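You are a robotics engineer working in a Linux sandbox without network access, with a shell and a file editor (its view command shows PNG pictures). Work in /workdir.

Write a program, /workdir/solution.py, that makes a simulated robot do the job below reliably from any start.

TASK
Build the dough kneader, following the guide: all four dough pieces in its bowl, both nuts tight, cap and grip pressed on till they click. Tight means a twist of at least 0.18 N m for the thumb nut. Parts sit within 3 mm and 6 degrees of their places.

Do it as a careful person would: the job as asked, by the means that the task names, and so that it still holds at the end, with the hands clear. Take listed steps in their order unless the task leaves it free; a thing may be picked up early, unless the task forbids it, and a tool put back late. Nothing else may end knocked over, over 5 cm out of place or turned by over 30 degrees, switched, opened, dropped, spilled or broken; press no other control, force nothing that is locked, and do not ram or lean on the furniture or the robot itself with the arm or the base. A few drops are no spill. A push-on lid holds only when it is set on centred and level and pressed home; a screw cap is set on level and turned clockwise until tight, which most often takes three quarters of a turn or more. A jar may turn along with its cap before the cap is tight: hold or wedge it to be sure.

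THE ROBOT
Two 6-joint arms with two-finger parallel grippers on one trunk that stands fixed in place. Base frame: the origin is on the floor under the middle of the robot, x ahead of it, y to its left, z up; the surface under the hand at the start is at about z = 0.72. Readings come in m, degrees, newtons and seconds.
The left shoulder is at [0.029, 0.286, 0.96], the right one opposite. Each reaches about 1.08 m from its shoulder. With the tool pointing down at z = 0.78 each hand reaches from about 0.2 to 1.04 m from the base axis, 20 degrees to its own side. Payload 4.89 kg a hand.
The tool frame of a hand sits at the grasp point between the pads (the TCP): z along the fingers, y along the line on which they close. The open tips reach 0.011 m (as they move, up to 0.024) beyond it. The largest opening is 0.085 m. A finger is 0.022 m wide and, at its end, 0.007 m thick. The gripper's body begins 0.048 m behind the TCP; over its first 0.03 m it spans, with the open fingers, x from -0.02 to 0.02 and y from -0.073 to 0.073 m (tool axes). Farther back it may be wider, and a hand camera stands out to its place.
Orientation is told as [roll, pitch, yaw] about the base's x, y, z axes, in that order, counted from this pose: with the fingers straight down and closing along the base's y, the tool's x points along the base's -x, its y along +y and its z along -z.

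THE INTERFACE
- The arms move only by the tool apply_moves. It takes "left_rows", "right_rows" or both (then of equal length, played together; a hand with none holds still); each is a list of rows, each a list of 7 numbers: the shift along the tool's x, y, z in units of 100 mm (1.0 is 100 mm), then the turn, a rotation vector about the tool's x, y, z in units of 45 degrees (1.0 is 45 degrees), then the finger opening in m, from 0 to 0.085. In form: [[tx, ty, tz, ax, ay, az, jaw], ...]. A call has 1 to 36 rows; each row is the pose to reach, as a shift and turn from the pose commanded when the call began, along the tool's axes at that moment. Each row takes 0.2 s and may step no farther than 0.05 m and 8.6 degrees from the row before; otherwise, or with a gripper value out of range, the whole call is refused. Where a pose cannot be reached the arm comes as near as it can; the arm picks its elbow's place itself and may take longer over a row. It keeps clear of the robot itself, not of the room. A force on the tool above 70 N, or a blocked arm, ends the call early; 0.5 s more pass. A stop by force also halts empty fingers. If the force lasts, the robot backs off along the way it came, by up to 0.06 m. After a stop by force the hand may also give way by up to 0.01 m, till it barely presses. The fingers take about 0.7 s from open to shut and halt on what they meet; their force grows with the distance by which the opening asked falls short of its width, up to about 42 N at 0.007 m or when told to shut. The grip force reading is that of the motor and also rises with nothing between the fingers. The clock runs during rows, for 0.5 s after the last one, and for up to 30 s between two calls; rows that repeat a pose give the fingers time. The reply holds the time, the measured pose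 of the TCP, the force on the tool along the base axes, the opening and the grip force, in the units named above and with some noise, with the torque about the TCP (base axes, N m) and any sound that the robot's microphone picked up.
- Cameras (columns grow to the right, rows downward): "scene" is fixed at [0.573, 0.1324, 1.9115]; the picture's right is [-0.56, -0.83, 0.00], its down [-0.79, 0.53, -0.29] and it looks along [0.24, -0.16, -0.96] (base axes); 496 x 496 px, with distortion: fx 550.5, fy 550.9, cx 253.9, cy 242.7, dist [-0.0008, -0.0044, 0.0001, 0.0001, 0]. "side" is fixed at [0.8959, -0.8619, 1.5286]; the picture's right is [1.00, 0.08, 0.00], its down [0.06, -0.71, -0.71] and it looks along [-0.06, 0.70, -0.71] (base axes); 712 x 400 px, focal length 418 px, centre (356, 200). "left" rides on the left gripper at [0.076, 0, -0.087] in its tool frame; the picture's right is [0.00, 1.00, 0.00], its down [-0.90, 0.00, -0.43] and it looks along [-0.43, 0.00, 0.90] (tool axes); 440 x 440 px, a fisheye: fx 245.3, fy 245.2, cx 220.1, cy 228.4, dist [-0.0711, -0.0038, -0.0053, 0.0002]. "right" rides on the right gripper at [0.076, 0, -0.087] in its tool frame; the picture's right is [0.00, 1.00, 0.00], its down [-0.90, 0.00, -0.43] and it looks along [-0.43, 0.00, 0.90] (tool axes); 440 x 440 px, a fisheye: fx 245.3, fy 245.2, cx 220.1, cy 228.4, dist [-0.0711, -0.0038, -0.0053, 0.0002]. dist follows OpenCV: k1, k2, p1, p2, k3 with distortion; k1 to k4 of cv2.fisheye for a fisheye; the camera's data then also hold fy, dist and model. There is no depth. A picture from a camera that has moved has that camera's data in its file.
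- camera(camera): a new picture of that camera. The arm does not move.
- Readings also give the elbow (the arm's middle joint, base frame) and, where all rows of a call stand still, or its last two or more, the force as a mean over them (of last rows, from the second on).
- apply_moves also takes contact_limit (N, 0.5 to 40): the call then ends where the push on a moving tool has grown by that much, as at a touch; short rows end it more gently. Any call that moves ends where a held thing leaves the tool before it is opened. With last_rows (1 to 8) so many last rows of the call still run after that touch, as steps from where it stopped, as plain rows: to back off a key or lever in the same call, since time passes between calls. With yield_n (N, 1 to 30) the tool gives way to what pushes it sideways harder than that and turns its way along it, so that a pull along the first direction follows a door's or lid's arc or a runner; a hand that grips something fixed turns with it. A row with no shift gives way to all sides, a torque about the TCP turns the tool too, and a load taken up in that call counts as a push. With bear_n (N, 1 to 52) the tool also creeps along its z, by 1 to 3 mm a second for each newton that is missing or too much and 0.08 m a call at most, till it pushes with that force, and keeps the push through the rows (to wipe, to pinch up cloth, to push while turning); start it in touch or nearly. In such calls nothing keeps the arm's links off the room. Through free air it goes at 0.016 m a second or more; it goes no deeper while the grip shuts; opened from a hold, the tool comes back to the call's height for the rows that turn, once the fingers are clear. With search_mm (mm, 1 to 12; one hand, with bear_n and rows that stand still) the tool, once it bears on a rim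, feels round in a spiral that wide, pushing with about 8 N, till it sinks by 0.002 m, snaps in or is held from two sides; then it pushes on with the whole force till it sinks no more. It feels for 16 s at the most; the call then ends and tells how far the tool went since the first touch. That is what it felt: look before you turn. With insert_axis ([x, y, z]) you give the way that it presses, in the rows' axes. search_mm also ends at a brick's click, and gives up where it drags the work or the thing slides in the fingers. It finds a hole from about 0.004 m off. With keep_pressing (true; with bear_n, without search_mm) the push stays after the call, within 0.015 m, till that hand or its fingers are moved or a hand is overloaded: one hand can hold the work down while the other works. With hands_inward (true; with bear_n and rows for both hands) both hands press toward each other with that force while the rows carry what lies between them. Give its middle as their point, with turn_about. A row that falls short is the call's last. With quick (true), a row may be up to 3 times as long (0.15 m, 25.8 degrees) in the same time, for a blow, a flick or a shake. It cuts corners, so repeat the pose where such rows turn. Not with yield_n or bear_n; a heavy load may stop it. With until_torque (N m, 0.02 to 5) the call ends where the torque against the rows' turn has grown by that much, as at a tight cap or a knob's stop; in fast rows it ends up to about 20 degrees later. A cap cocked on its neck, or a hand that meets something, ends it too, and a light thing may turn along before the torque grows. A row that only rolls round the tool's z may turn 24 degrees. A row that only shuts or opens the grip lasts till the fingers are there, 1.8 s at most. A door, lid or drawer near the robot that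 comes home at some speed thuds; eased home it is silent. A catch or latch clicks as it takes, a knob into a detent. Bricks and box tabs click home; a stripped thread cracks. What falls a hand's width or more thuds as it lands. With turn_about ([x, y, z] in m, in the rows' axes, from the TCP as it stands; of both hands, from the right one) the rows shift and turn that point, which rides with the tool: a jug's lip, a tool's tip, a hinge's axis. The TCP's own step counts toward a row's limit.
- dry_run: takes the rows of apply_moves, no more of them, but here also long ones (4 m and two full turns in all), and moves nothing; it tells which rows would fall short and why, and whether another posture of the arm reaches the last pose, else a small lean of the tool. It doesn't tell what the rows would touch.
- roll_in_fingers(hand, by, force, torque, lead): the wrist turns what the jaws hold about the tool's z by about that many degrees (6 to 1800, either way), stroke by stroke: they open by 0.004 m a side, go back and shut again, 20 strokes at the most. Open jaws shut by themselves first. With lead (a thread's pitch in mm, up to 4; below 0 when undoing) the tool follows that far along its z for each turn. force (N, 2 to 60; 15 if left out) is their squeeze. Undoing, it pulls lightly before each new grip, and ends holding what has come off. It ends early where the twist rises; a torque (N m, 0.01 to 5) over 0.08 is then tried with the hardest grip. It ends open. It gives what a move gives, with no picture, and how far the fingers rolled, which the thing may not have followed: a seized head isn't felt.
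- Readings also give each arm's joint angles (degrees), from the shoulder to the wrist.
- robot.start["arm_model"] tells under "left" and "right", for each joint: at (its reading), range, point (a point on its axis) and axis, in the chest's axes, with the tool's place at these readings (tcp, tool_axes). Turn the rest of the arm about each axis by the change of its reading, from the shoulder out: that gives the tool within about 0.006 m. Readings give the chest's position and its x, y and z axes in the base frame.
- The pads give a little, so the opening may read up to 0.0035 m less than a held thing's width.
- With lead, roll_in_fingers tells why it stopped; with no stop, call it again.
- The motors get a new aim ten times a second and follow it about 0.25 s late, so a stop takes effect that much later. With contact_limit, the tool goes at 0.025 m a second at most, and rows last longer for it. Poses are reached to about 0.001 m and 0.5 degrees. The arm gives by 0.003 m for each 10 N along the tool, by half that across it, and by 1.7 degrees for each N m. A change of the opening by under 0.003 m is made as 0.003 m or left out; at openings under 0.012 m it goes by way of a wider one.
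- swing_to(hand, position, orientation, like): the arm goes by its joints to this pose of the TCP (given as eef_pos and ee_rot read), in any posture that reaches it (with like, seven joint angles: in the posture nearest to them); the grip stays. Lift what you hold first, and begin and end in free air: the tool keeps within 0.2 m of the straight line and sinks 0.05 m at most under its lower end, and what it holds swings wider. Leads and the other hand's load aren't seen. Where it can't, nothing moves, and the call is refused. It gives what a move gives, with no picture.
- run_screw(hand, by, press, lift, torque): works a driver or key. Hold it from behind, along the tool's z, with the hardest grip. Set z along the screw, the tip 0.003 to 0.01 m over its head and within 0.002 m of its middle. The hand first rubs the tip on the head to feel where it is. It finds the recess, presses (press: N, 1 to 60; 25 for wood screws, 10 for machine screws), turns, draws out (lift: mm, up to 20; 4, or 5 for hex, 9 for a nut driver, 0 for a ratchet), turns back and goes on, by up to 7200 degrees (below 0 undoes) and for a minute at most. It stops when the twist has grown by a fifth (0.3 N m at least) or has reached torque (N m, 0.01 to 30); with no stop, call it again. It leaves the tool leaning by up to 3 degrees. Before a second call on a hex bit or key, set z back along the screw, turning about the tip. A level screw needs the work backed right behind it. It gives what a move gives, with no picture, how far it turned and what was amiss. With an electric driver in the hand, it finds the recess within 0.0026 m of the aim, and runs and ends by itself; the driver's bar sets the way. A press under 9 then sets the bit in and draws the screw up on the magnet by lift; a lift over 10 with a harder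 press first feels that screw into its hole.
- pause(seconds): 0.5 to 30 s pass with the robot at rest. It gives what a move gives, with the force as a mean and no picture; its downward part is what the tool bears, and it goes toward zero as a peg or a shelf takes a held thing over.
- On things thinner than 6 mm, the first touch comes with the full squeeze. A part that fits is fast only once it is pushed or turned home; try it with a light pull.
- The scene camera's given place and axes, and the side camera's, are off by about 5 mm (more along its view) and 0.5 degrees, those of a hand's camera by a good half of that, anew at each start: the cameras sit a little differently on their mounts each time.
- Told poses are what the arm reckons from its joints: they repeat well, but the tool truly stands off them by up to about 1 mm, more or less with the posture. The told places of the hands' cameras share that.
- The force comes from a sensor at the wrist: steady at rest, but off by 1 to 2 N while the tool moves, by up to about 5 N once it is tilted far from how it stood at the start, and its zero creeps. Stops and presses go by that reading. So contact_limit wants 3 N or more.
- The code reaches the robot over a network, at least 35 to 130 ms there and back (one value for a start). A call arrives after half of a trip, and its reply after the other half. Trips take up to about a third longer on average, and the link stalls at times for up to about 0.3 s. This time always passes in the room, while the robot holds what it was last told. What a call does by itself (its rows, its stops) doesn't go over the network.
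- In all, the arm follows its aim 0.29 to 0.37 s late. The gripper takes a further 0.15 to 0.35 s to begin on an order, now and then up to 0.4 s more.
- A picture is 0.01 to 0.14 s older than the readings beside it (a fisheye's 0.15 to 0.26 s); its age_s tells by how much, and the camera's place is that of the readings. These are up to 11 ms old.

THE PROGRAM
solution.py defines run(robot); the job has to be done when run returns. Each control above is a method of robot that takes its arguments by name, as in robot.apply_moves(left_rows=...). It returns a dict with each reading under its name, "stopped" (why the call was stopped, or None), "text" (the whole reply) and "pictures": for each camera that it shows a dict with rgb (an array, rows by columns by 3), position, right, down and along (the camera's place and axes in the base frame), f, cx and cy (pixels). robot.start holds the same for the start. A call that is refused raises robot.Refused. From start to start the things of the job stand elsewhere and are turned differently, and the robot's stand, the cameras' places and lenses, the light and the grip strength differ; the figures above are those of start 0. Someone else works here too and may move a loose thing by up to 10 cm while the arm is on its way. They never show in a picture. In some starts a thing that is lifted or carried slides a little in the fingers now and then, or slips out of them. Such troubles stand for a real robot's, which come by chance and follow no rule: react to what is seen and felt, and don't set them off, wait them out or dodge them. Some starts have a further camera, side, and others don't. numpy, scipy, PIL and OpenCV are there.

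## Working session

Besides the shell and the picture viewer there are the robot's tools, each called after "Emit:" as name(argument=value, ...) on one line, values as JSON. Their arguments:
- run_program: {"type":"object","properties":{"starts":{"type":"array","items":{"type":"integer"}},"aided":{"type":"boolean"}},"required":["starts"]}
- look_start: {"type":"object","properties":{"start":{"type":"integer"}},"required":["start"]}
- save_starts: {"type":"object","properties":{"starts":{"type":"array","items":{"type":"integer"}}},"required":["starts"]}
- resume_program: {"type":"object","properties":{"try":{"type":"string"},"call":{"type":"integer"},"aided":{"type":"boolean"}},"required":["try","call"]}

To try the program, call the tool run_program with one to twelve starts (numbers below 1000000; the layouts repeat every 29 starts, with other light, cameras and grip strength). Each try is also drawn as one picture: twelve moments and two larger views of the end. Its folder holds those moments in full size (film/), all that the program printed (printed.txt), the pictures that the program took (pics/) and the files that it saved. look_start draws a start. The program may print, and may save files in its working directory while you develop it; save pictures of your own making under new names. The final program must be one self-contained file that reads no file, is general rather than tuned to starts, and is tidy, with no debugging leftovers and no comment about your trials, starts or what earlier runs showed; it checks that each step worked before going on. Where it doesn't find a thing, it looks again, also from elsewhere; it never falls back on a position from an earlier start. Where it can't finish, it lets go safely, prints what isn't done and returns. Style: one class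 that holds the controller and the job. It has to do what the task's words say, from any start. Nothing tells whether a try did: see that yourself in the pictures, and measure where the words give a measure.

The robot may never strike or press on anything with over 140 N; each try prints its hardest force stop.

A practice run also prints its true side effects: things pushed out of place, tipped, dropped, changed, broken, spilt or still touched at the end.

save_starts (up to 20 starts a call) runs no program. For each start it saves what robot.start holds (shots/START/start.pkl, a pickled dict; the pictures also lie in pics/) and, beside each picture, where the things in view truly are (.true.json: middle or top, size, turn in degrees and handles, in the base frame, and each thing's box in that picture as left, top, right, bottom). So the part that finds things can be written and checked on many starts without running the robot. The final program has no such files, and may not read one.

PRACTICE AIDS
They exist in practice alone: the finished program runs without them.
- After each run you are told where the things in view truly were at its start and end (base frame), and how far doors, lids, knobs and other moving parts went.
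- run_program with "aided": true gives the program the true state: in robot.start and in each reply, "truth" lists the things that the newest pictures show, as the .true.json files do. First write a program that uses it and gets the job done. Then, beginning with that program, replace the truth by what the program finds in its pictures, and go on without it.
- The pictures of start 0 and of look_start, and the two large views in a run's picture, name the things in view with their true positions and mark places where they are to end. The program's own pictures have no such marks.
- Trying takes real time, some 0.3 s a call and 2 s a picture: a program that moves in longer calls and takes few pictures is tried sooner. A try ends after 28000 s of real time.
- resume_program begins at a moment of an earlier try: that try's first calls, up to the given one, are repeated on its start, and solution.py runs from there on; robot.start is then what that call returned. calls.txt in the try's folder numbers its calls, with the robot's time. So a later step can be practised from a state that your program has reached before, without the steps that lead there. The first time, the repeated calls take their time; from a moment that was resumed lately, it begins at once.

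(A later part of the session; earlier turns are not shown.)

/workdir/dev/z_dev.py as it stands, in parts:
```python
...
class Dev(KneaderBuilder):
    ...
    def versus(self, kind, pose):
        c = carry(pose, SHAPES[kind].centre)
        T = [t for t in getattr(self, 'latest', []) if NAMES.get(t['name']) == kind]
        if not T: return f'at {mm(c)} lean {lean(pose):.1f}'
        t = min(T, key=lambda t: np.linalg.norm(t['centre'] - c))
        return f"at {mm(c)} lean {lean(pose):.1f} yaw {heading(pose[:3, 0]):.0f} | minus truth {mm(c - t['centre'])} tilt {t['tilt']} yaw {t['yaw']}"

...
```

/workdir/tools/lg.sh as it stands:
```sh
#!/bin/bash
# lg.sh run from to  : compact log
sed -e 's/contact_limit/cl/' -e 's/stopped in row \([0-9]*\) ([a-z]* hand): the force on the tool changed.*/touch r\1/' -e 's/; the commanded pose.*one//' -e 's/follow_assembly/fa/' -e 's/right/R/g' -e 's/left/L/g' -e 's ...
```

Emit:
run_program(starts=[147,149,151,153], aided=true)

```text
start 147: the program ran to its end; ended at 2351 s after 889 calls; force stops 0; side effects: none; picture: runs/036_start147/film.png
truly, at the start (base frame, m): kneader base middle [0.761, -0.18, 0.798], turned 14.0 degrees; kneader bowl middle [0.882, 0.105, 0.769], turned -90.0 degrees; dough paddle middle [0.917, -0.375, 0.797], turned -90.0 degrees; dough piece middle [0.699, 0.191, 0.745], turned -48.0 degrees; dough piece middle [0.611, 0.173, 0.736], turned -19.0 degrees; dough piece middle [0.644, 0.071, 0.74], turned 79.0 degrees; dough piece middle [0.75, -0.008, 0.745], turned -105.0 degrees; cross bar middle [0.822, -0.44, 0.735], turned -90.0 degrees; brass bush middle [0.581, -0.444, 0.73], turned -115.0 degrees; crank arm middle [0.63, -0.355, 0.743], turned -54.0 degrees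; thumb nut middle [0.915, -0.538, 0.738], turned 130.0 degrees; thumb nut middle [1.011, -0.407, 0.733], turned 83.0 degrees; red cap middle [0.716, -0.579, 0.736], turned 33.0 degrees; wooden grip middle [0.874, 0.276, 0.741], turned -41.0 degrees
truly, at the end (base frame, m): kneader base middle [0.76, -0.18, 0.798], turned 13.0 degrees; kneader bowl middle [0.76, -0.179, 0.789], turned -97.0 degrees; dough paddle middle [0.761, -0.18, 0.821], turned -167.0 degrees; dough piece middle [0.728, -0.159, 0.769], turned -65.0 degrees; dough piece middle [0.796, -0.2, 0.769], turned -90.0 degrees; dough piece middle [0.742, -0.208, 0.769], turned 146.0 degrees; dough piece middle [0.781, -0.146, 0.769], turned -62.0 degrees; cross bar middle [0.76, -0.18, 0.849], turned 13.0 degrees; brass bush middle [0.761, -0.18, 0.854], turned -110.0 degrees; crank arm middle [0.791, -0.173, 0.883], turned 12.0 degrees; thumb nut middle [0.863, -0.156, 0.864], turned 115.0 degrees; thumb nut middle [0.656, -0.204, 0.864], turned 21.0 degrees; red cap middle [0.762, -0.18, 0.889], turned 47.0 degrees; wooden grip middle [0.821, -0.167, 0.901], turned -72.0 degrees; napkin middle [0.611, 0.439, 0.72], its own corners [[0.478, 0.575, 0.721], [0.474, 0.315, 0.721], [0.737, 0.308, 0.721], [0.741, 0.568, 0.722]], 100% lying open; kitchen scale tare button middle [0.225, -0.739, 0.779], slid to -0.0 (shut 0.0, open 0.002)
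truly, parts that move: kitchen scale tare button slides from 0 (shut) to 2 (open) mm: -0 at the start, -0 to -0 on the way, -0 at the end
The kneader is built.

start 149: the program ran to its end; ended at 3176 s after 1247 calls; force stops 0; side effects: none; picture: runs/036_start149/film.png
truly, at the start (base frame, m): kneader base middle [0.753, -0.104, 0.798], turned 92.0 degrees; kneader bowl middle [0.882, 0.155, 0.769], turned -90.0 degrees; dough paddle middle [0.917, -0.325, 0.797], turned -90.0 degrees; dough piece middle [0.644, 0.245, 0.74], turned 154.0 degrees; dough piece middle [0.645, 0.317, 0.74], turned -86.0 degrees; dough piece middle [0.704, 0.144, 0.745], turned 171.0 degrees; dough piece middle [0.69, 0.075, 0.745], turned -69.0 degrees; cross bar middle [0.822, -0.39, 0.735], turned -90.0 degrees; brass bush middle [0.682, -0.395, 0.739], turned 96.0 degrees; crank arm middle [0.728, -0.289, 0.747], turned 163.0 degrees; thumb nut middle [1.013, -0.388, 0.733], turned -83.0 degrees; thumb nut middle [0.976, -0.513, 0.738], turned 85.0 degrees; red cap middle [0.585, -0.501, 0.727], turned 174.0 degrees; wooden grip middle [0.834, 0.264, 0.741], turned -96.0 degrees
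truly, at the end (base frame, m): kneader base middle [0.753, -0.105, 0.798], turned 92.0 degrees; kneader bowl middle [0.753, -0.103, 0.789], turned -115.0 degrees; dough paddle middle [0.753, -0.105, 0.821], turned -88.0 degrees; dough piece middle [0.727, -0.081, 0.769], turned 98.0 degrees; dough piece middle [0.729, -0.128, 0.769], turned -31.0 degrees; dough piece middle [0.782, -0.129, 0.769], turned 98.0 degrees; dough piece middle [0.781, -0.074, 0.769], turned -6.0 degrees; cross bar middle [0.754, -0.105, 0.849], turned 92.0 degrees; brass bush middle [0.753, -0.104, 0.854], turned -125.0 degrees; crank arm middle [0.754, -0.135, 0.883], turned -88.0 degrees; thumb nut middle [0.749, 0.001, 0.864], turned -110.0 degrees; thumb nut middle [0.756, -0.21, 0.864], turned 15.0 degrees; red cap middle [0.753, -0.105, 0.889], turned -139.0 degrees; wooden grip middle [0.755, -0.166, 0.901], turned -138.0 degrees; napkin middle [0.612, 0.488, 0.72], its own corners [[0.478, 0.625, 0.721], [0.474, 0.365, 0.721], [0.737, 0.357, 0.721], [0.741, 0.617, 0.722]], 100% lying open; kitchen scale tare button middle [0.225, -0.689, 0.779], slid to -0.0 (shut 0.0, open 0.002)
truly, parts that move: kitchen scale tare button slides from 0 (shut) to 2 (open) mm: -0 at the start, -0 to -0 on the way, -0 at the end
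The kneader is built.

start 151: the program ran to its end; ended at 829 s after 330 calls; force stops 0; side effects: none; picture: runs/036_start151/film.png
truly, at the start (base frame, m): kneader base middle [0.772, -0.1, 0.798], turned -90.0 degrees; kneader bowl middle [0.832, 0.155, 0.769], turned -90.0 degrees; dough paddle middle [0.867, -0.325, 0.797], turned -90.0 degrees; dough piece middle [0.704, 0.288, 0.745], turned -52.0 degrees; dough piece middle [0.547, 0.312, 0.736], turned -91.0 degrees; dough piece middle [0.591, 0.137, 0.74], turned 5.0 degrees; dough piece middle [0.648, -0.114, 0.745], turned 7.0 degrees; cross bar middle [0.776, -0.377, 0.735], turned -74.0 degrees; brass bush middle [0.632, -0.43, 0.739], turned -177.0 degrees; crank arm middle [0.646, -0.222, 0.747], turned -89.0 degrees; thumb nut middle [0.935, -0.431, 0.738], turned 82.0 degrees; thumb nut middle [0.886, -0.534, 0.738], turned -83.0 degrees; red cap middle [0.647, -0.38, 0.736], turned -175.0 degrees; wooden grip middle [0.81, 0.315, 0.741], turned 28.0 degrees
truly, at the end (base frame, m): kneader base middle [0.772, -0.1, 0.798], turned -90.0 degrees; kneader bowl middle [0.772, -0.099, 0.789], turned -117.0 degrees; dough paddle middle [0.822, -0.105, 0.811], turned -96.0 degrees; dough piece middle [0.704, 0.288, 0.745], turned -52.0 degrees; dough piece middle [0.547, 0.312, 0.736], turned -91.0 degrees; dough piece middle [0.591, 0.137, 0.74], turned 5.0 degrees; dough piece middle [0.648, -0.114, 0.745], turned 7.0 degrees; cross bar middle [0.776, -0.377, 0.735], turned -74.0 degrees; brass bush middle [0.632, -0.43, 0.739], turned -177.0 degrees; crank arm middle [0.646, -0.222, 0.747], turned -89.0 degrees; thumb nut middle [0.935, -0.431, 0.738],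 turned 82.0 degrees; thumb nut middle [0.886, -0.534, 0.738], turned -83.0 degrees; red cap middle [0.647, -0.38, 0.736], turned -175.0 degrees; wooden grip middle [0.808, 0.32, 0.741], turned 107.0 degrees; napkin middle [0.562, 0.488, 0.72], its own corners [[0.428, 0.625, 0.721], [0.424, 0.365, 0.721], [0.687, 0.357, 0.721], [0.691, 0.617, 0.722]], 100% lying open; kitchen scale tare button middle [0.175, -0.689, 0.779], slid to -0.0 (shut 0.0, open 0.002)
truly, parts that move: kitchen scale tare button slides from 0 (shut) to 2 (open) mm: -0 at the start, -0 to -0 on the way, -0 at the end
Not done: paddle, dough, dough, dough, dough, bar, nut, nut, bush, crank, cap, grip (the paddle is not to be found).

start 153: the program ran to its end; ended at 2727 s after 1015 calls; force stops 0; side effects: kn paddle was dropped, not set down; kn bush was dropped, not set down; kn bar was dropped, not set down; picture: runs/036_start153/film.png
truly, at the start (base frame, m): kneader base middle [0.822, -0.1, 0.798], turned -90.0 degrees; kneader bowl middle [0.882, 0.155, 0.769], turned -90.0 degrees; dough paddle middle [0.917, -0.325, 0.797], turned -90.0 degrees; dough piece middle [0.597, 0.275, 0.736], turned -139.0 degrees; dough piece middle [0.751, 0.294, 0.745], turned -134.0 degrees; dough piece middle [0.629, 0.099, 0.736], turned 88.0 degrees; dough piece middle [0.698, -0.245, 0.745], turned 98.0 degrees; cross bar middle [0.805, -0.466, 0.735], turned -104.0 degrees; brass bush middle [0.713, -0.538, 0.739], turned -2.0 degrees; crank arm middle [0.615, -0.189, 0.738], turned -97.0 degrees; thumb nut middle [0.97, -0.455, 0.738], turned 6.0 degrees; thumb nut middle [0.983, -0.346, 0.738], turned -150.0 degrees; red cap middle [0.585, -0.577, 0.727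], turned 81.0 degrees; wooden grip middle [0.902, 0.306, 0.741], turned -104.0 degrees
truly, at the end (base frame, m): kneader base middle [0.822, -0.1, 0.798], turned -90.0 degrees; kneader bowl middle [0.821, -0.1, 0.789], turned -58.0 degrees; dough paddle middle [0.821, -0.1, 0.821], turned -90.0 degrees; dough piece middle [0.798, -0.126, 0.769], turned -103.0 degrees; dough piece middle [0.845, -0.074, 0.769], turned 120.0 degrees; dough piece middle [0.792, -0.072, 0.769], turned 54.0 degrees; dough piece middle [0.848, -0.128, 0.769], turned 41.0 degrees; cross bar middle [0.821, -0.1, 0.849], turned 90.0 degrees; brass bush middle [0.821, -0.1, 0.854], turned -22.0 degrees; crank arm middle [0.821, -0.131, 0.883], turned -90.0 degrees; thumb nut middle [0.822, 0.006, 0.864], turned -142.0 degrees; thumb nut middle [0.821, -0.206, 0.864], turned 13.0 degrees; red cap middle [0.821, -0.101, 0.889], turned -179.0 degrees; wooden grip middle [0.822, -0.162, 0.901], turned -99.0 degrees; napkin middle [0.611, 0.489, 0.72], its own corners [[0.478, 0.625, 0.721], [0.474, 0.365, 0.721], [0.737, 0.358, 0.721], [0.741, 0.618, 0.722]], 100% lying open; kitchen scale tare button middle [0.225, -0.689, 0.779], slid to -0.0 (shut 0.0, open 0.002)
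truly, parts that move: kitchen scale tare button slides from 0 (shut) to 2 (open) mm: -0 at the start, -0 to -0 on the way, -0 at the end
The kneader is built.
```

```bash
cd /workdir; for s in 147 149 151 153; do echo "== $s"; tools/lg.sh 036_start$s "" "" | grep -E "PRACTICE|SETBACK|inspect . \w+ +(False|True.*lean ([1-9][0-9]|1[0-9][0-9])\.)|placed False|in_place \w+ False|END" | sed -e 's/ at \[/ [/' -e 's/minus truth/-T/' | cut -c1-125; done
```

```text
== 147
  PRACTICE DROP paddle row 4
  SETBACK the part slipped out of the fingers
  PRACTICE DROP bar row 2
  SETBACK the part slipped out of the fingers
  SETBACK the bar does not go onto its seat
  PRACTICE DROP nut row 9
  SETBACK the part slipped out of the fingers
  inspect R nut  True 0.48 [978.7 -452.2 741.9] lean 90.4 yaw 164 | -T [0.7 -1.2 -0.1] tilt 90 yaw -15.0
  inspect R nut  True 0.57 [808.5 -444.3 742.0] lean 89.8 yaw -106 | -T [0.5 -1.3 -0.0] tilt 90 yaw 75.0
  inspect R nut  True 0.45 [1012.0 -407.9 733.0] lean 89.8 yaw 83 | -T [1.0 -0.9 0.0] tilt 90 yaw 83.0
  inspect R nut  True 0.55 [807.9 -444.3 741.9] lean 90.4 yaw 29 | -T [0.9 -1.3 -0.1] tilt 90 yaw 29.0
  PRACTICE DROP bush row 4
  SETBACK the part slipped out of the fingers
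  PRACTICE DROP crank row 3
  SETBACK the part slipped out of the fingers
  PRACTICE DROP cap row 5
  SETBACK the part slipped out of the fingers
  inspect L grip  True 0.45 [873.3 277.2 741.5] lean 85.2 yaw -51 | -T [-0.7 1.2 0.5] tilt 85 yaw -42.0
  PRACTICE DROP grip row 5
  SETBACK the part slipped out of the fingers
  inspect L grip  True 0.48 [852.6 255.5 741.3] lean 84.8 yaw -43 | -T [-0.4 0.5 0.3] tilt 85 yaw -34.0
END call 889 t 2351 cpu 247 pics 262
== 149
  PRACTICE DROP paddle row 5
  SETBACK the part slipped out of the fingers
  PRACTICE DROP bar row 3
  SETBACK the part slipped out of the fingers
  SETBACK the bar does not go onto its seat
  PRACTICE DROP nut row 2
  SETBACK the part slipped out of the fingers
  inspect R nut  True 0.66 [887.3 -386.0 739.1] lean 179.8 yaw 1 | -T [-0.7 1.0 1.1] tilt 180 yaw 66.0
  inspect R nut  True 0.64 [836.9 -460.9 743.6] lean 90.4 yaw 16 | -T [-1.1 1.1 1.6] tilt 90 yaw 17.0
  inspect R nut  False 0.64 [836.9 -460.8 748.8] lean 0.3 yaw 75 | -T [4.9 2.2 10.8] tilt 0 yaw 12.0
  inspect R nut  True 0.57 [1012.5 -387.4 735.0] lean 90.0 yaw 97 | -T [-0.5 0.6 2.0] tilt 90 yaw -83.0
  inspect R nut  True 0.66 [838.7 -460.8 743.4] lean 90.4 yaw 15 | -T [-0.3 1.2 1.4] tilt 90 yaw -165.0
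  inspect R nut  False 0.66 [837.2 -460.9 748.5] lean 0.1 yaw 75 | -T [-20.8 6.1 6.5] tilt 90 yaw -105.0
  inspect R nut  True 0.68 [857.6 -465.5 743.7] lean 89.8 yaw 75 | -T [-0.4 1.5 1.7] tilt 90 yaw -105.0
  inspect R nut  True 0.64 [837.0 -460.9 743.6] lean 90.1 yaw 15 | -T [-1.0 1.1 1.6] tilt 90 yaw -165.0
  inspect R bush  False 0.73 [681.1 -394.3 740.5] lean 1.7 yaw -0 | -T [6.1 -5.3 1.5] tilt 0 yaw 82.0
  PRACTICE DROP bush row 1
  SETBACK the part slipped out of the fingers
  inspect R bush  False 0.67 [688.2 -342.1 743.2] lean 179.2 yaw -0 | -T [-48.8 50.9 4.2] tilt 180 yaw -123.0
  inspect R bush  False 0.67 [613.4 -566.8 732.4] lean 77.8 yaw -89 | -T [-123.6 -173.8 -6.6] tilt 180 yaw -123.0
  inspect R bush  False 0.67 [657.1 -277.4 730.0] lean 86.6 yaw -90 | -T [-79.9 115.6 -9.0] tilt 180 yaw -123.0
  inspect R bush placed False 0.67 [752.8 -103.4 856.7] lean 0.3 yaw -88 | -T [15.8 289.6 117.7] tilt 180 yaw -123.0
  inspect R bush  True 0.58 [736.0 -391.7 740.5] lean 179.7 yaw -1 | -T [-1.0 1.3 1.5] tilt 180 yaw -123.0
  inspect R bush  True 0.58 [743.4 -454.4 746.6] lean 90.4 yaw 77 | -T [-0.6 1.6 1.6] tilt 90 yaw -103.0
  PRACTICE DROP crank row 1
  SETBACK the part slipped out of the fingers
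  PRACTICE DROP cap row 7
  SETBACK the part slipped out of the fingers
  inspect R cap  False 0.68 [405.6 -419.9 727.4] lean 60.6 yaw -92 | -T [-115.4 -126.9 -3.6] tilt 85 yaw -72.0
  inspect R cap  False 0.68 [407.4 -631.2 729.1] lean 109.6 yaw 93 | -T [-113.6 -338.2 -1.9] tilt 85 yaw -72.0
  inspect R cap  False 0.68 [408.3 -310.3 731.5] lean 59.7 yaw -92 | -T [-112.7 -17.3 0.5] tilt 85 yaw -72.0
  inspect R cap placed False 0.68 [753.1 -103.6 892.6] lean 0.5 yaw -88 | -T [232.1 189.4 161.6] tilt 85 yaw -72.0
  inspect R cap  True 0.57 [520.4 -291.5 732.4] lean 84.5 yaw -70 | -T [-0.6 1.5 1.4] tilt 85 yaw -72.0
  inspect R cap  True 0.64 [696.1 -464.2 741.1] lean 85.5 yaw -106 | -T [-0.9 0.8 1.1] tilt 85 yaw -109.0
  inspect L grip  True 0.59 [828.2 264.0 743.2] lean 85.1 yaw 176 | -T [0.2 0.0 2.2] tilt 85 yaw -174.0
  PRACTICE DROP grip row 16
  SETBACK the part slipped out of the fingers
  inspect L grip  True 0.58 [794.4 68.5 742.9] lean 85.6 yaw 7 | -T [-0.6 -0.5 1.9] tilt 85 yaw 177.0
  inspect R grip  True 0.52 [522.7 -128.7 733.9] lean 85.5 yaw 45 | -T [-1.3 1.3 1.9] tilt 85 yaw -145.0
END call 1247 t 3176 cpu 317 pics 386
== 151
  SETBACK the part slipped out of the fingers
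  inspect R paddle placed False 0.52 [771.2 -97.8 823.1] lean 0.2 yaw -90 | -T [-50.8 7.2 12.1] tilt 47 yaw -96.0
  inspect L paddle  False 0.52 [505.3 523.4 726.5] lean 96.4 yaw 93 | -T [-316.7 628.4 -84.5] tilt 47 yaw -96.0
  inspect L paddle  False 0.52 [546.9 481.9 735.1] lean 95.2 yaw -1 | -T [-275.1 586.9 -75.9] tilt 47 yaw -96.0
  inspect R paddle placed False 0.52 [771.5 -97.4 824.1] lean 0.2 yaw -90 | -T [-50.5 7.6 13.1] tilt 47 yaw -96.0
  inspect L paddle  False 0.52 [488.4 440.4 728.6] lean 100.7 yaw -11 | -T [-333.6 545.4 -82.4] tilt 47 yaw -96.0
  inspect L paddle  False 0.52 [503.0 465.3 730.1] lean 97.3 yaw -2 | -T [-319.0 570.3 -80.9] tilt 47 yaw -96.0
  inspect L paddle  False 0.52 [505.0 508.5 735.7] lean 98.4 yaw -4 | -T [-317.0 613.5 -75.3] tilt 47 yaw -96.0
  inspect R paddle placed False 0.52 [771.8 -97.0 824.0] lean 0.4 yaw -90 | -T [-50.2 8.0 13.0] tilt 47 yaw -96.0
  inspect R paddle placed False 0.52 [771.7 -96.9 824.0] lean 0.3 yaw -90 | -T [-50.3 8.1 13.0] tilt 47 yaw -96.0
END call 330 t 829 cpu 177 pics 132
== 153
  PRACTICE DROP paddle row 6
  SETBACK the part slipped out of the fingers
  PRACTICE DROP bar row 7
  SETBACK the part slipped out of the fingers
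  SETBACK the bar does not go onto its seat
  PRACTICE DROP nut row 1
  SETBACK the part slipped out of the fingers
  inspect R nut  True 0.53 [982.5 -410.8 737.9] lean 179.4 yaw -1 | -T [-1.5 1.2 -0.1] tilt 180 yaw -37.0
  inspect R nut  True 0.63 [698.8 -367.3 738.0] lean 179.8 yaw -1 | -T [-1.2 0.7 -0.0] tilt 180 yaw -36.0
  inspect R nut  True 0.65 [698.8 -365.1 742.4] lean 90.1 yaw 90 | -T [-1.2 0.9 0.4] tilt 90 yaw -89.0
  SETBACK the part slipped out of the fingers
  inspect R nut  True 0.66 [691.9 -384.5 742.4] lean 90.1 yaw -3 | -T [-1.1 0.5 0.4] tilt 90 yaw -3.0
  PRACTICE DROP bush row 9
  SETBACK the part slipped out of the fingers
  SETBACK the part slipped out of the fingers
  PRACTICE DROP crank row 2
  SETBACK the part slipped out of the fingers
  inspect R crank  True 0.54 [637.1 -180.9 732.9] lean 89.2 yaw -72 | -T [-0.9 1.1 -0.1] tilt 90 yaw -72.0
  inspect R crank  False 0.54 [726.6 -432.2 750.4] lean 45.0 yaw -105 | -T [13.6 -3.2 3.4] tilt 0 yaw -105.0
  PRACTICE DROP cap row 1
  SETBACK the part slipped out of the fingers
  inspect L grip  True 0.53 [896.5 306.5 741.9] lean 85.1 yaw 168 | -T [-0.5 -0.5 0.9] tilt 85 yaw 177.0
  PRACTICE DROP grip row 1
  SETBACK the part slipped out of the fingers
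  inspect L grip  True 0.50 [923.1 313.0 741.6] lean 85.3 yaw 159 | -T [0.1 0.0 0.6] tilt 85 yaw -23.0
  inspect R grip  True 0.48 [521.9 -129.7 732.5] lean 85.2 yaw 44 | -T [-1.1 0.3 0.5] tilt 85 yaw -138.0
END call 1015 t 2727 cpu 287 pics 303
```

```bash
cd /workdir; tools/lg.sh 036_start151 "== advance paddle" "locate paddle\$XX" | sed -n 1,32p | grep -v "fit check" | cut -c1-170; echo; n=$(grep -n "does not go onto" runs/036_start147/log.txt | cut -d: -f1); tools/lg.sh 036_start147 "" "" | sed -n "$((n-52)),$((n+6))p" | grep -v "fit check" | cut -c1-190
```

```text
== advance paddle call 90 t 225 cpu 69 pics 34
  > locate paddle
   views till # 98
  inspect R paddle  True 0.52 at [866.9 -323.7 798.3] lean 0.1 yaw 90 | minus truth [-0.1 1.3 1.3] tilt 0 yaw -90.0
   views till # 104
  > fa R
     fit fa base match 0.62 score 2675 moved [0.0 1.1 0.6] rot [-0.2  0.1  0. ]
  > pick R paddle
   # 106 camera
  > glance paddle
     fit glance paddle match 0.59 score 228 moved [0.7 0.0 0.0] rot [ 0. -0.  0.]
   # 107 266s R=5 cl=5 [867.6 -323.7 898.5] [0.2, 0.0, 0.1] F [-0.2, -0.3, 0.0] w 26.4 f 0.1  
   # 108 270s R=17 cl=5 [866.7 -324.1 837.7] [-0.3, 0.0, 0.1] F [-0.1, 0.1, 0.0] w 26.4 f 0.0  
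   # 109 271s R=3 cl=3 [866.8 -323.9 837.0] [0.2, 0.0, 0.1] F [-0.4, -0.1, 0.1] w 26.4 f 0.0  
   # 110 273s R=4 [866.8 -324.0 836.9] [0.2, 0.0, 0.1] F [-0.3, -0.1, 0.3] w 14.0 f 40.8  
   # 111 275s R=5 cl=20 [866.8 -324.2 852.3] [0.2, 0.0, 0.1] F [-0.6, -0.5, -0.6] w 14.0 f 40.2  
  > insert R
   # 112 278s R=20 [772.2 -97.1 974.9] [0.5, 0.0, 0.0] F [-0.3, -0.3, 0.0] w 0.0 f 29.9 STOP stopped in row 16 (R hand): the held thing L the tool heard: thud
  SETBACK the part slipped out of the fingers
== advance paddle call 112 t 278 cpu 75 pics 41
  > locate paddle
   high views till # 120
  > find_on_seat paddle
   views till # 126
  > fa R paddle
     fit fa base match 0.59 score 2830 moved [-0.1 -0.2 -0.2] rot [-0.2 -0.1 -0. ]
  inspect R paddle placed False 0.52 at [771.2 -97.8 823.1] lean 0.2 yaw -90 | minus truth [-50.8 7.2 12.1] tilt 47 yaw -96.0
   high views till # 176
   views till # 183
  inspect L paddle  False 0.52 at [505.3 523.4 726.5] lean 96.4 yaw 93 | minus truth [-316.7 628.4 -84.5] tilt 47 yaw -96.0
   views till # 190
  inspect L paddle  False 0.52 at [546.9 481.9 735.1] lean 95.2 yaw -1 | minus truth [-275.1 586.9 -75.9] tilt 47 yaw -96.0

  PRACTICE DROP bar row 2
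  SETBACK the part slipped out of the fingers
== advance bar call 351 t 770 cpu 119 pics 106
  > locate bar
   high views till # 359
   views till # 365
  inspect R bar  True 0.43 at [823.2 -475.1 734.4] lean 1.0 yaw 90 | minus truth [0.2 -34.1 -0.6] tilt 0 yaw -90.0
  > pick R bar
   # 367 camera
  > glance bar
     fit glance bar match 0.43 score 150 moved [0.7 1.1 0.0] rot [-0.  -0.   0.1]
   # 368 810s R=6 cl=5 [822.1 -475.0 771.3] [0.9, -0.3, -90.3] F [-0.1, -0.4, 0.6] w 52.4 f 0.0  
   # 369 812s R=6 cl=5 [823.2 -475.1 754.4] [0.9, 0.2, -90.3] F [0.2, -0.7, 1.0] w 52.4 f 0.0  
   # 370 813s R=3 cl=3 [823.4 -474.8 753.3] [0.9, 0.2, -90.3] F [0.2, 0.0, 0.5] w 52.4 f 0.0  
   # 371 815s R=4 [823.1 -474.9 753.2] [1.1, 0.2, -90.3] F [-0.2, -0.9, 1.0] w 40.0 f 43.1  
   # 372 817s R=5 cl=20 [822.8 -474.9 768.2] [1.0, 0.1, -90.3] F [0.1, -0.6, -2.6] w 40.0 f 43.2  
  > insert R
  > check_hold R
   # 375 camera
  > glance base
     fit glance base match 0.42 score 280 moved [-0.2 -0.0 0.0] rot [-0.  -0.  -0.1]
     held at [761.7 -181.7 910.3] lean 0.1 yaw -166 | minus truth [33.7 8.3 -0.7] tilt 1 yaw 14.0
   # 376 825s R=2 cl=5 [760.4 -180.9 929.5] [0.0, 0.2, 13.7] F [0.3, -0.9, -2.5] w 40.0 f 43.6  
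   # 377 826s R=5 cl=4 [761.6 -181.9 918.9] [0.5, 0.0, 13.7] F [0.3, -0.1, -2.4] w 40.0 f 43.4  
   # 378 828s R=36 cl=4 [762.5 -181.7 913.1] [0.5, 0.0, 13.7] F [-0.1, 0.0, -1.8] w 40.0 f 43.6 STOP touch r7
  > check_hold R
   # 379 camera
     held at [762.7 -181.5 894.3] lean 0.4 yaw -166 | minus truth [32.7 7.5 -0.7] tilt 1 yaw 14.0
   # 380 846s R=12 bear_n=8 search_mm=4 [760.6 -181.2 913.0] [0.4, -0.2, 13.3] F [0.9, -0.3, 5.9] w 40.0 f 43.1  the R tool went since the first touch: [-0.0011, 0.0002, 0.0]
   # 381 863s R=12 bear_n=8 search_mm=4 [760.2 -181.1 912.9] [0.5, 0.0, 13.2] F [0.5, -0.8, 4.9] w 40.0 f 43.3  the R tool went since the first touch: [-0.0006, 0.0003, 0.0]
   # 382 880s R=12 bear_n=8 search_mm=4 [758.9 -180.2 913.1] [0.4, -0.2, 13.3] F [0.4, -0.6, 5.6] w 40.0 f 43.7  the R tool went since the first touch: [-0.0014, 0.0009, 0.0001]
   # 383 882s R=6 cl=15 [760.9 -181.6 924.9] [0.2, 0.6, 13.8] F [0.1, -0.3, -3.0] w 40.0 f 43.4  
  SETBACK the bar does not go onto its seat
  > set_down R
  > check_hold R
   # 386 camera
```

```bash
cd /workdir && ls && wc -l src/*.py && cat tools/build.sh && cat src/d_find.py
```

```text
dev
pics
runs
shots
solution.py
src
start0
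tools
v
  291 src/a_geom.py
  228 src/b_vis.py
   95 src/c_map.py
  215 src/d_find.py
  241 src/d_plan.py
  874 src/e_ctl.py
 1944 total
#!/bin/bash
cd /workdir
if [ "$1" = final ]; then cat src/*.py > solution.py; else cat src/*.py dev/z_dev.py > solution.py; fi
python -m py_compile solution.py && rm -rf __pycache__ && wc -l solution.py


# ---------------------------------------------------------------- finding parts

# How each part may rest (turns about its x and then its y), and after how many degrees it looks the same.
RESTS = {
    "base": [(0, 0, 180)], "bowl": [(0, 0, 0)], "dough": [(0, 0, 0)], "bar": [(0, 0, 180), (90, 0, 180)],
    "paddle": [(0, 0, 180), (96, 0, 360)],
    "crank": [(0, 0, 360), (90, 0, 360), (-90, 0, 360), (180, -16, 360), (0, -90, 360)],
    "nut": [(0, 0, 0), (180, 0, 0), (90, 0, 360), (48, 0, 360)],
    "bush": [(0, 0, 0), (180, 0, 0), (90, 0, 360), (60, 0, 360)],
    "cap": [(0, 0, 0), (180, 0, 0), (90, 0, 360)],
    "grip": [(0, 0, 0), (180, 0, 0), (86, 0, 360)],
}
# The logarithms of brightness, red to green and green to blue against the board, and how much they vary.
COLOURS = {
    "base": ((-0.25, 0.85, 0), (0.5, 0.35, 0.2)), "bar": ((-0.25, 0.85, 0), (0.5, 0.35, 0.2)),
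    "bowl": ((0, 0, 0), (0.6, 0.2, 0.2)), "paddle": ((0.05, 0.03, 0), (0.5, 0.15, 0.15)),
    "crank": ((0.2, 0, -0.05), (0.5, 0.12, 0.15)), "dough": ((0.35, 0.02, 0), (0.25, 0.1, 0.15)),
    "nut": ((-1.05, 0.02, -0.07), (0.35, 0.12, 0.15)), "bush": ((-0.4, 0.23, 0.95), (0.6, 0.15, 0.35)),
    "cap": ((-0.35, 0.95, 0), (0.4, 0.3, 0.2)), "grip": ((0, 0.23, 0.33), (0.35, 0.15, 0.16)),
}
ROUND = ("bowl", "nut", "bush", "cap", "grip")
LAYER = 4 * MM


def resting(kind, about_x, about_y, yaw):
    """The part's pose at rest on a floor at z = 0, with its middle over the origin."""
    axes = turn(Z, yaw) @ turn(Y, about_y) @ turn(X, about_x)
    middle = carry(axes, SHAPES[kind].centre)
    return shift(-middle[0], -middle[1], -carry(axes, SHAPES[kind].points)[:, 2].min()) @ axes


@functools.cache
def rest_poses(kind):
    step = min(np.degrees(6 * MM / SHAPES[kind].radius), 20)
    return [resting(kind, about_x, about_y, yaw) for about_x, about_y, period in RESTS[kind]
            for yaw in np.linspace(0, period, int(period / step) or 1, endpoint=False)]


def settled(thing, placed):
    """The thing's pose, upright where it stands nearly so on the floor, and a round one with its x level."""
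    pose = thing.pose
    if thing.kind == "dough" or (not placed and thing.shape.radius < 0.03 and lean(pose) < 4):
        pose = aligned(pose, Z)
    if thing.kind in ROUND and 4 < lean(pose) < 176:
        pose = pose @ turn(Z, heading(pose[2, :2]) - 90)
    return frame(centre(thing) - carry(pose, thing.shape.centre)) @ pose


def board_colour(board, view):
    points = carry(board.pose, lattice(*(np.linspace(-0.45, 0.45, 40) * size for size in BOARD_SIZE[:2]), [BOARD_SIZE[2]])[:, :, 0])
    pixels = project(view, points)
    colours = sample(view.image, pixels)[in_picture(view, pixels)] + 3
    colours = colours[colours[:, 0] < 1.4 * colours[:, 2]]
    return np.median(colours, 0) if len(colours) > 20 else np.array([150, 150, 140], np.float32)


def make_mosaic(board, views, low, high):
    """The views laid over a window of the map, from which colours and edges at any height are read."""
    first, last = map_cells(np.array(low)), map_cells(np.array(high))
    window = np.s_[first[0]:last[0] + 1, first[1]:last[1] + 1]
    floor = cv2.GaussianBlur(FLOOR, (0, 0), 4)[window]
    mosaic = SimpleNamespace(board=board, views=views, window=window, layers={},
                             floor=np.dstack([map_points()[window], floor]))
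    total, weights = np.zeros((*floor.shape, 3)), np.full(floor.shape, 1e-6)
    for view in views:
        colour, weight = laid_flat(mosaic, view, 12 * MM)
        total, weights = total + weight[..., None] * (colour + 3) / board_colour(board, view), weights + weight
    red, green, blue = np.moveaxis(np.log(total / weights[..., None] + 0.01), -1, 0)
    mosaic.colour = np.dstack([np.log((np.exp(red) + np.exp(green) + np.exp(blue)) / 3), red - green, green - blue])
    return mosaic


def laid_flat(mosaic, view, height):
    """The view's colours at this height over the mosaic's floor, and how well it sees each place."""
    rows, columns = mosaic.floor.shape[:2]
    coarse = cv2.resize(mosaic.floor, (columns // 3, rows // 3), interpolation=cv2.INTER_LINEAR)
    points = carry(mosaic.board.pose, coarse + height * Z)
    pixels = project(view, points)
    weight = in_picture(view, pixels) * np.clip(unit(camera_pose(view)[:3, 3] - points)[..., 2] - 0.55, 0, 0.3)
    pixels, weight = (cv2.resize(grid.astype(np.float32), (columns, rows)) for grid in (pixels, weight))
    return sample(view.image, pixels), weight


def edge_layer(mosaic, level):
    """Edges on which the views agree at this level, as cosine and sine of twice their direction."""
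    if level not in mosaic.layers:
        total, weights = np.zeros((2, *mosaic.floor.shape[:2]), np.float32), 0.05
        for view in mosaic.views:
            colour, weight = laid_flat(mosaic, view, level * LAYER)
            colour = cv2.log(cv2.GaussianBlur(colour, (0, 0), 0.7) + 30)
            by_x, by_y = (cv2.Sobel(colour, -1, *order, scale=1 / 8) for order in ((0, 1), (1, 0)))
            xx, yy, xy = (cv2.transform(a * b, np.ones((1, 3))) for a, b in ((by_x, by_x), (by_y, by_y), (by_x, by_y)))
            total = total + np.stack([xx - yy, 2 * xy]) * (weight / (xx + yy + 0.06 ** 2))
            weights = weights + weight
        mosaic.layers[level] = np.pad(total / weights, ((0, 0), (80, 80), (80, 80)))
    return mosaic.layers[level]


def edge_response(mosaic, kind, rest):
    """At each place of the mosaic, how well the edges suit the part resting so, on all of its sides."""
    model = make_thing(kind, rest)
    shown = outline(model, 3.0 * Z)
    points, spans = carry(rest, model.shape.points[shown]), model.shape.spans[shown] @ rest[:3, :3].T
    order = np.argsort(np.arctan2(points[:, 1], points[:, 0]))
    lengths = np.cumsum((np.hypot(*spans.T[:2]) * (points[:, 2] < 0.09))[order])
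    sectors = order[np.searchsorted(lengths, (np.arange(60) + 0.5) / 60 * lengths[-1])].reshape(6, -1)
    rows, columns = mosaic.floor.shape[:2]
    responses = np.zeros((len(sectors), rows, columns), np.float32)
    for picks, response in zip(sectors, responses):
        for point, span in zip(points[picks], spans[picks]):
            row, column = np.rint(point[:2] / CELL).astype(int) + 80
            layer = edge_layer(mosaic, round(point[2] / LAYER))[:, row:row + rows, column:column + columns]
            twice = 2 * np.arctan2(span[1], span[0])
            for channel, factor in zip(layer, (-np.cos(twice), -np.sin(twice))):
                cv2.scaleAdd(channel, factor / len(picks), response, response)
    return (responses.mean(0) + responses.min(0)) / 2


def without_ridges(response):
    """What stands out of a response on all sides, unlike the ridge that any long straight edge gives."""
    ends = np.rint([10 * turn(Z, yaw)[:2, 0] for yaw in range(0, 180, 15)]).astype(int)
    lines = [cv2.line(np.zeros((21, 21), np.uint8), (10 - end).tolist(), (10 + end).tolist(), 1) for end in ends]
    return response - np.max([cv2.morphologyEx(response, cv2.MORPH_OPEN, line) for line in lines], 0).clip(0)


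def colour_likeness(mosaic, kind):
    mean, spread = COLOURS[kind]
    likeness = np.exp(-0.5 * np.sum(((mosaic.colour - mean) / spread) ** 2, -1)).astype(np.float32)
    return cv2.GaussianBlur(likeness, (0, 0), min(0.25 * SHAPES[kind].radius / CELL, 8))


def best_fit(guesses, views, others):
    """The guess that fits best without sinking into the table: all get a rough fit, and the better ones a fine one."""
    def fitted(guess, widths):
        fit(guess, views, widths, others)
        if lowest(guess) < TABLE_HEIGHT - 7 * MM:
            guess.match, guess.score = 0.0, -np.inf
        return guess

    guesses = sorted((fitted(guess, (5, 3)) for guess in guesses), key=lambda guess: -guess.score)
    return max((fitted(guess, (2, 1)) for guess in guesses[:5]), key=lambda guess: guess.score)


def poses_near(thing):
    """Other poses that a loose thing may have: slid along its axes, or tipped over. A long one keeps its direction."""
    rests = rest_poses(thing.kind) if len(RESTS[thing.kind]) > 1 else []
    if thing.shape.radius > 0.03:
        rests = [rest for rest in rests if abs(rest[:3, 0] @ thing.pose[:3, 0]) > 0.95]
    slides = [way * axis for axis in thing.pose[:3, :3].T if abs(axis[2]) < 0.5 for way in (-0.016, -0.008, 0.008, 0.016)]
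    return [frame(flat(centre(thing)) + lowest(thing) * Z) @ rest for rest in rests] + [frame(slide) @ thing.pose for slide in slides]


def find_slid(held, tool, views):
    """The held part as it has slid or swung between the pads, or None if it is seen just as well where it was."""
    twists, down = np.kron(np.eye(2), tool[:3, :3]), unit(tool[:3, [0, 2]] @ -tool[2, [0, 2]])

    def fitted(slide, widths, give):
        guess = make_thing(held.kind, frame(slide * MM * down) @ held.pose)
        fit(guess, views, (3, 2), freedom=twists[:, 1::2], give=(0.001, 0.01))
        return fit(guess, views, widths, freedom=twists[:, 0::2], give=give)

    still = fitted(0, (2, 1), (0.0002, 0.003))
    slid = max((fitted(slide, (5, 3, 2, 1), (0.002, 0.1)) for slide in (0, 3, 6, 10)), key=lambda guess: guess.match)
    return slid if slid.match > max(still.match + 0.06, LEAST_MATCH) else None


def count_near(thing, places):
    return sum(np.linalg.norm(centre(thing) - place) < 0.015 for place in places)


def distinct(finds, gap):
    """The finds that keep this gap from all that are listed before them."""
    kept = []
    for find in finds:
        if all(np.linalg.norm(centre(find) - centre(better)) > gap for better in kept):
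            kept.append(find)
    return kept


def find_near(mosaic, kind, known, responses, nearby):
    """The best fit of a part among the rests that suit these places of the mosaic, or None if no view shows them."""
    rests, responses, spots, guesses = rest_poses(kind), responses[:, nearby], mosaic.floor[nearby], []
    for k in np.argsort(-responses.max(1)):
        pose = mosaic.board.pose @ frame(spots[responses[k].argmax()]) @ rests[k]
        if len(guesses) < 12 and all(np.trace(pose[:3, :3].T @ other.pose[:3, :3]) < 2.85 for other in guesses):
            guesses.append(make_thing(kind, pose))
    views = sorted((view for view in mosaic.views if in_sight(guesses[0], view)),
                   key=lambda view: np.linalg.norm(camera_pose(view)[:3, 3] - centre(guesses[0])))
    return best_fit(guesses, views[:5], known) if views else None


def search(mosaic, kind, known, places, earlier=None):
    """The likeliest finds of a kind of part apart from the known things, best first, each with its rating.

    Given an earlier mosaic of the same window, edges that have come since then count for more.
    """
    responses = np.array([edge_response(mosaic, kind, rest).astype(np.float16) for rest in rest_poses(kind)])
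    edges = fresh = without_ridges(responses.max(0).astype(np.float32))
    if earlier:
        stale = functools.reduce(np.maximum, (edge_response(earlier, kind, rest) for rest in rest_poses(kind)))
        fresh = edges - widened(without_ridges(stale), 4 * MM).clip(0)
    weight = 0.4 + colour_likeness(mosaic, kind)
    unseen = make_relief(mosaic.board, BARE_GROUND - FLOOR, known).near[mosaic.window] < 0.008
    finds = []
    for evidence in itertools.islice(itertools.cycle((fresh, edges, fresh)), places):
        peak = np.unravel_index((evidence * weight * unseen).argmax(), weight.shape)
        apart = np.linalg.norm(mosaic.floor - mosaic.floor[peak], axis=-1)
        find = unseen[peak] and edges[peak] > 0 and find_near(mosaic, kind, known, responses, apart < 4 * CELL)
        if find and find.score > 0:
            find.rating = find.score * weight[peak] ** 2 * (0.3 + max(fresh[peak], 0) / edges[peak])
            finds.append(find)
        unseen &= apart > 0.022
    return distinct(sorted(finds, key=lambda find: -find.rating), 0.015)
```

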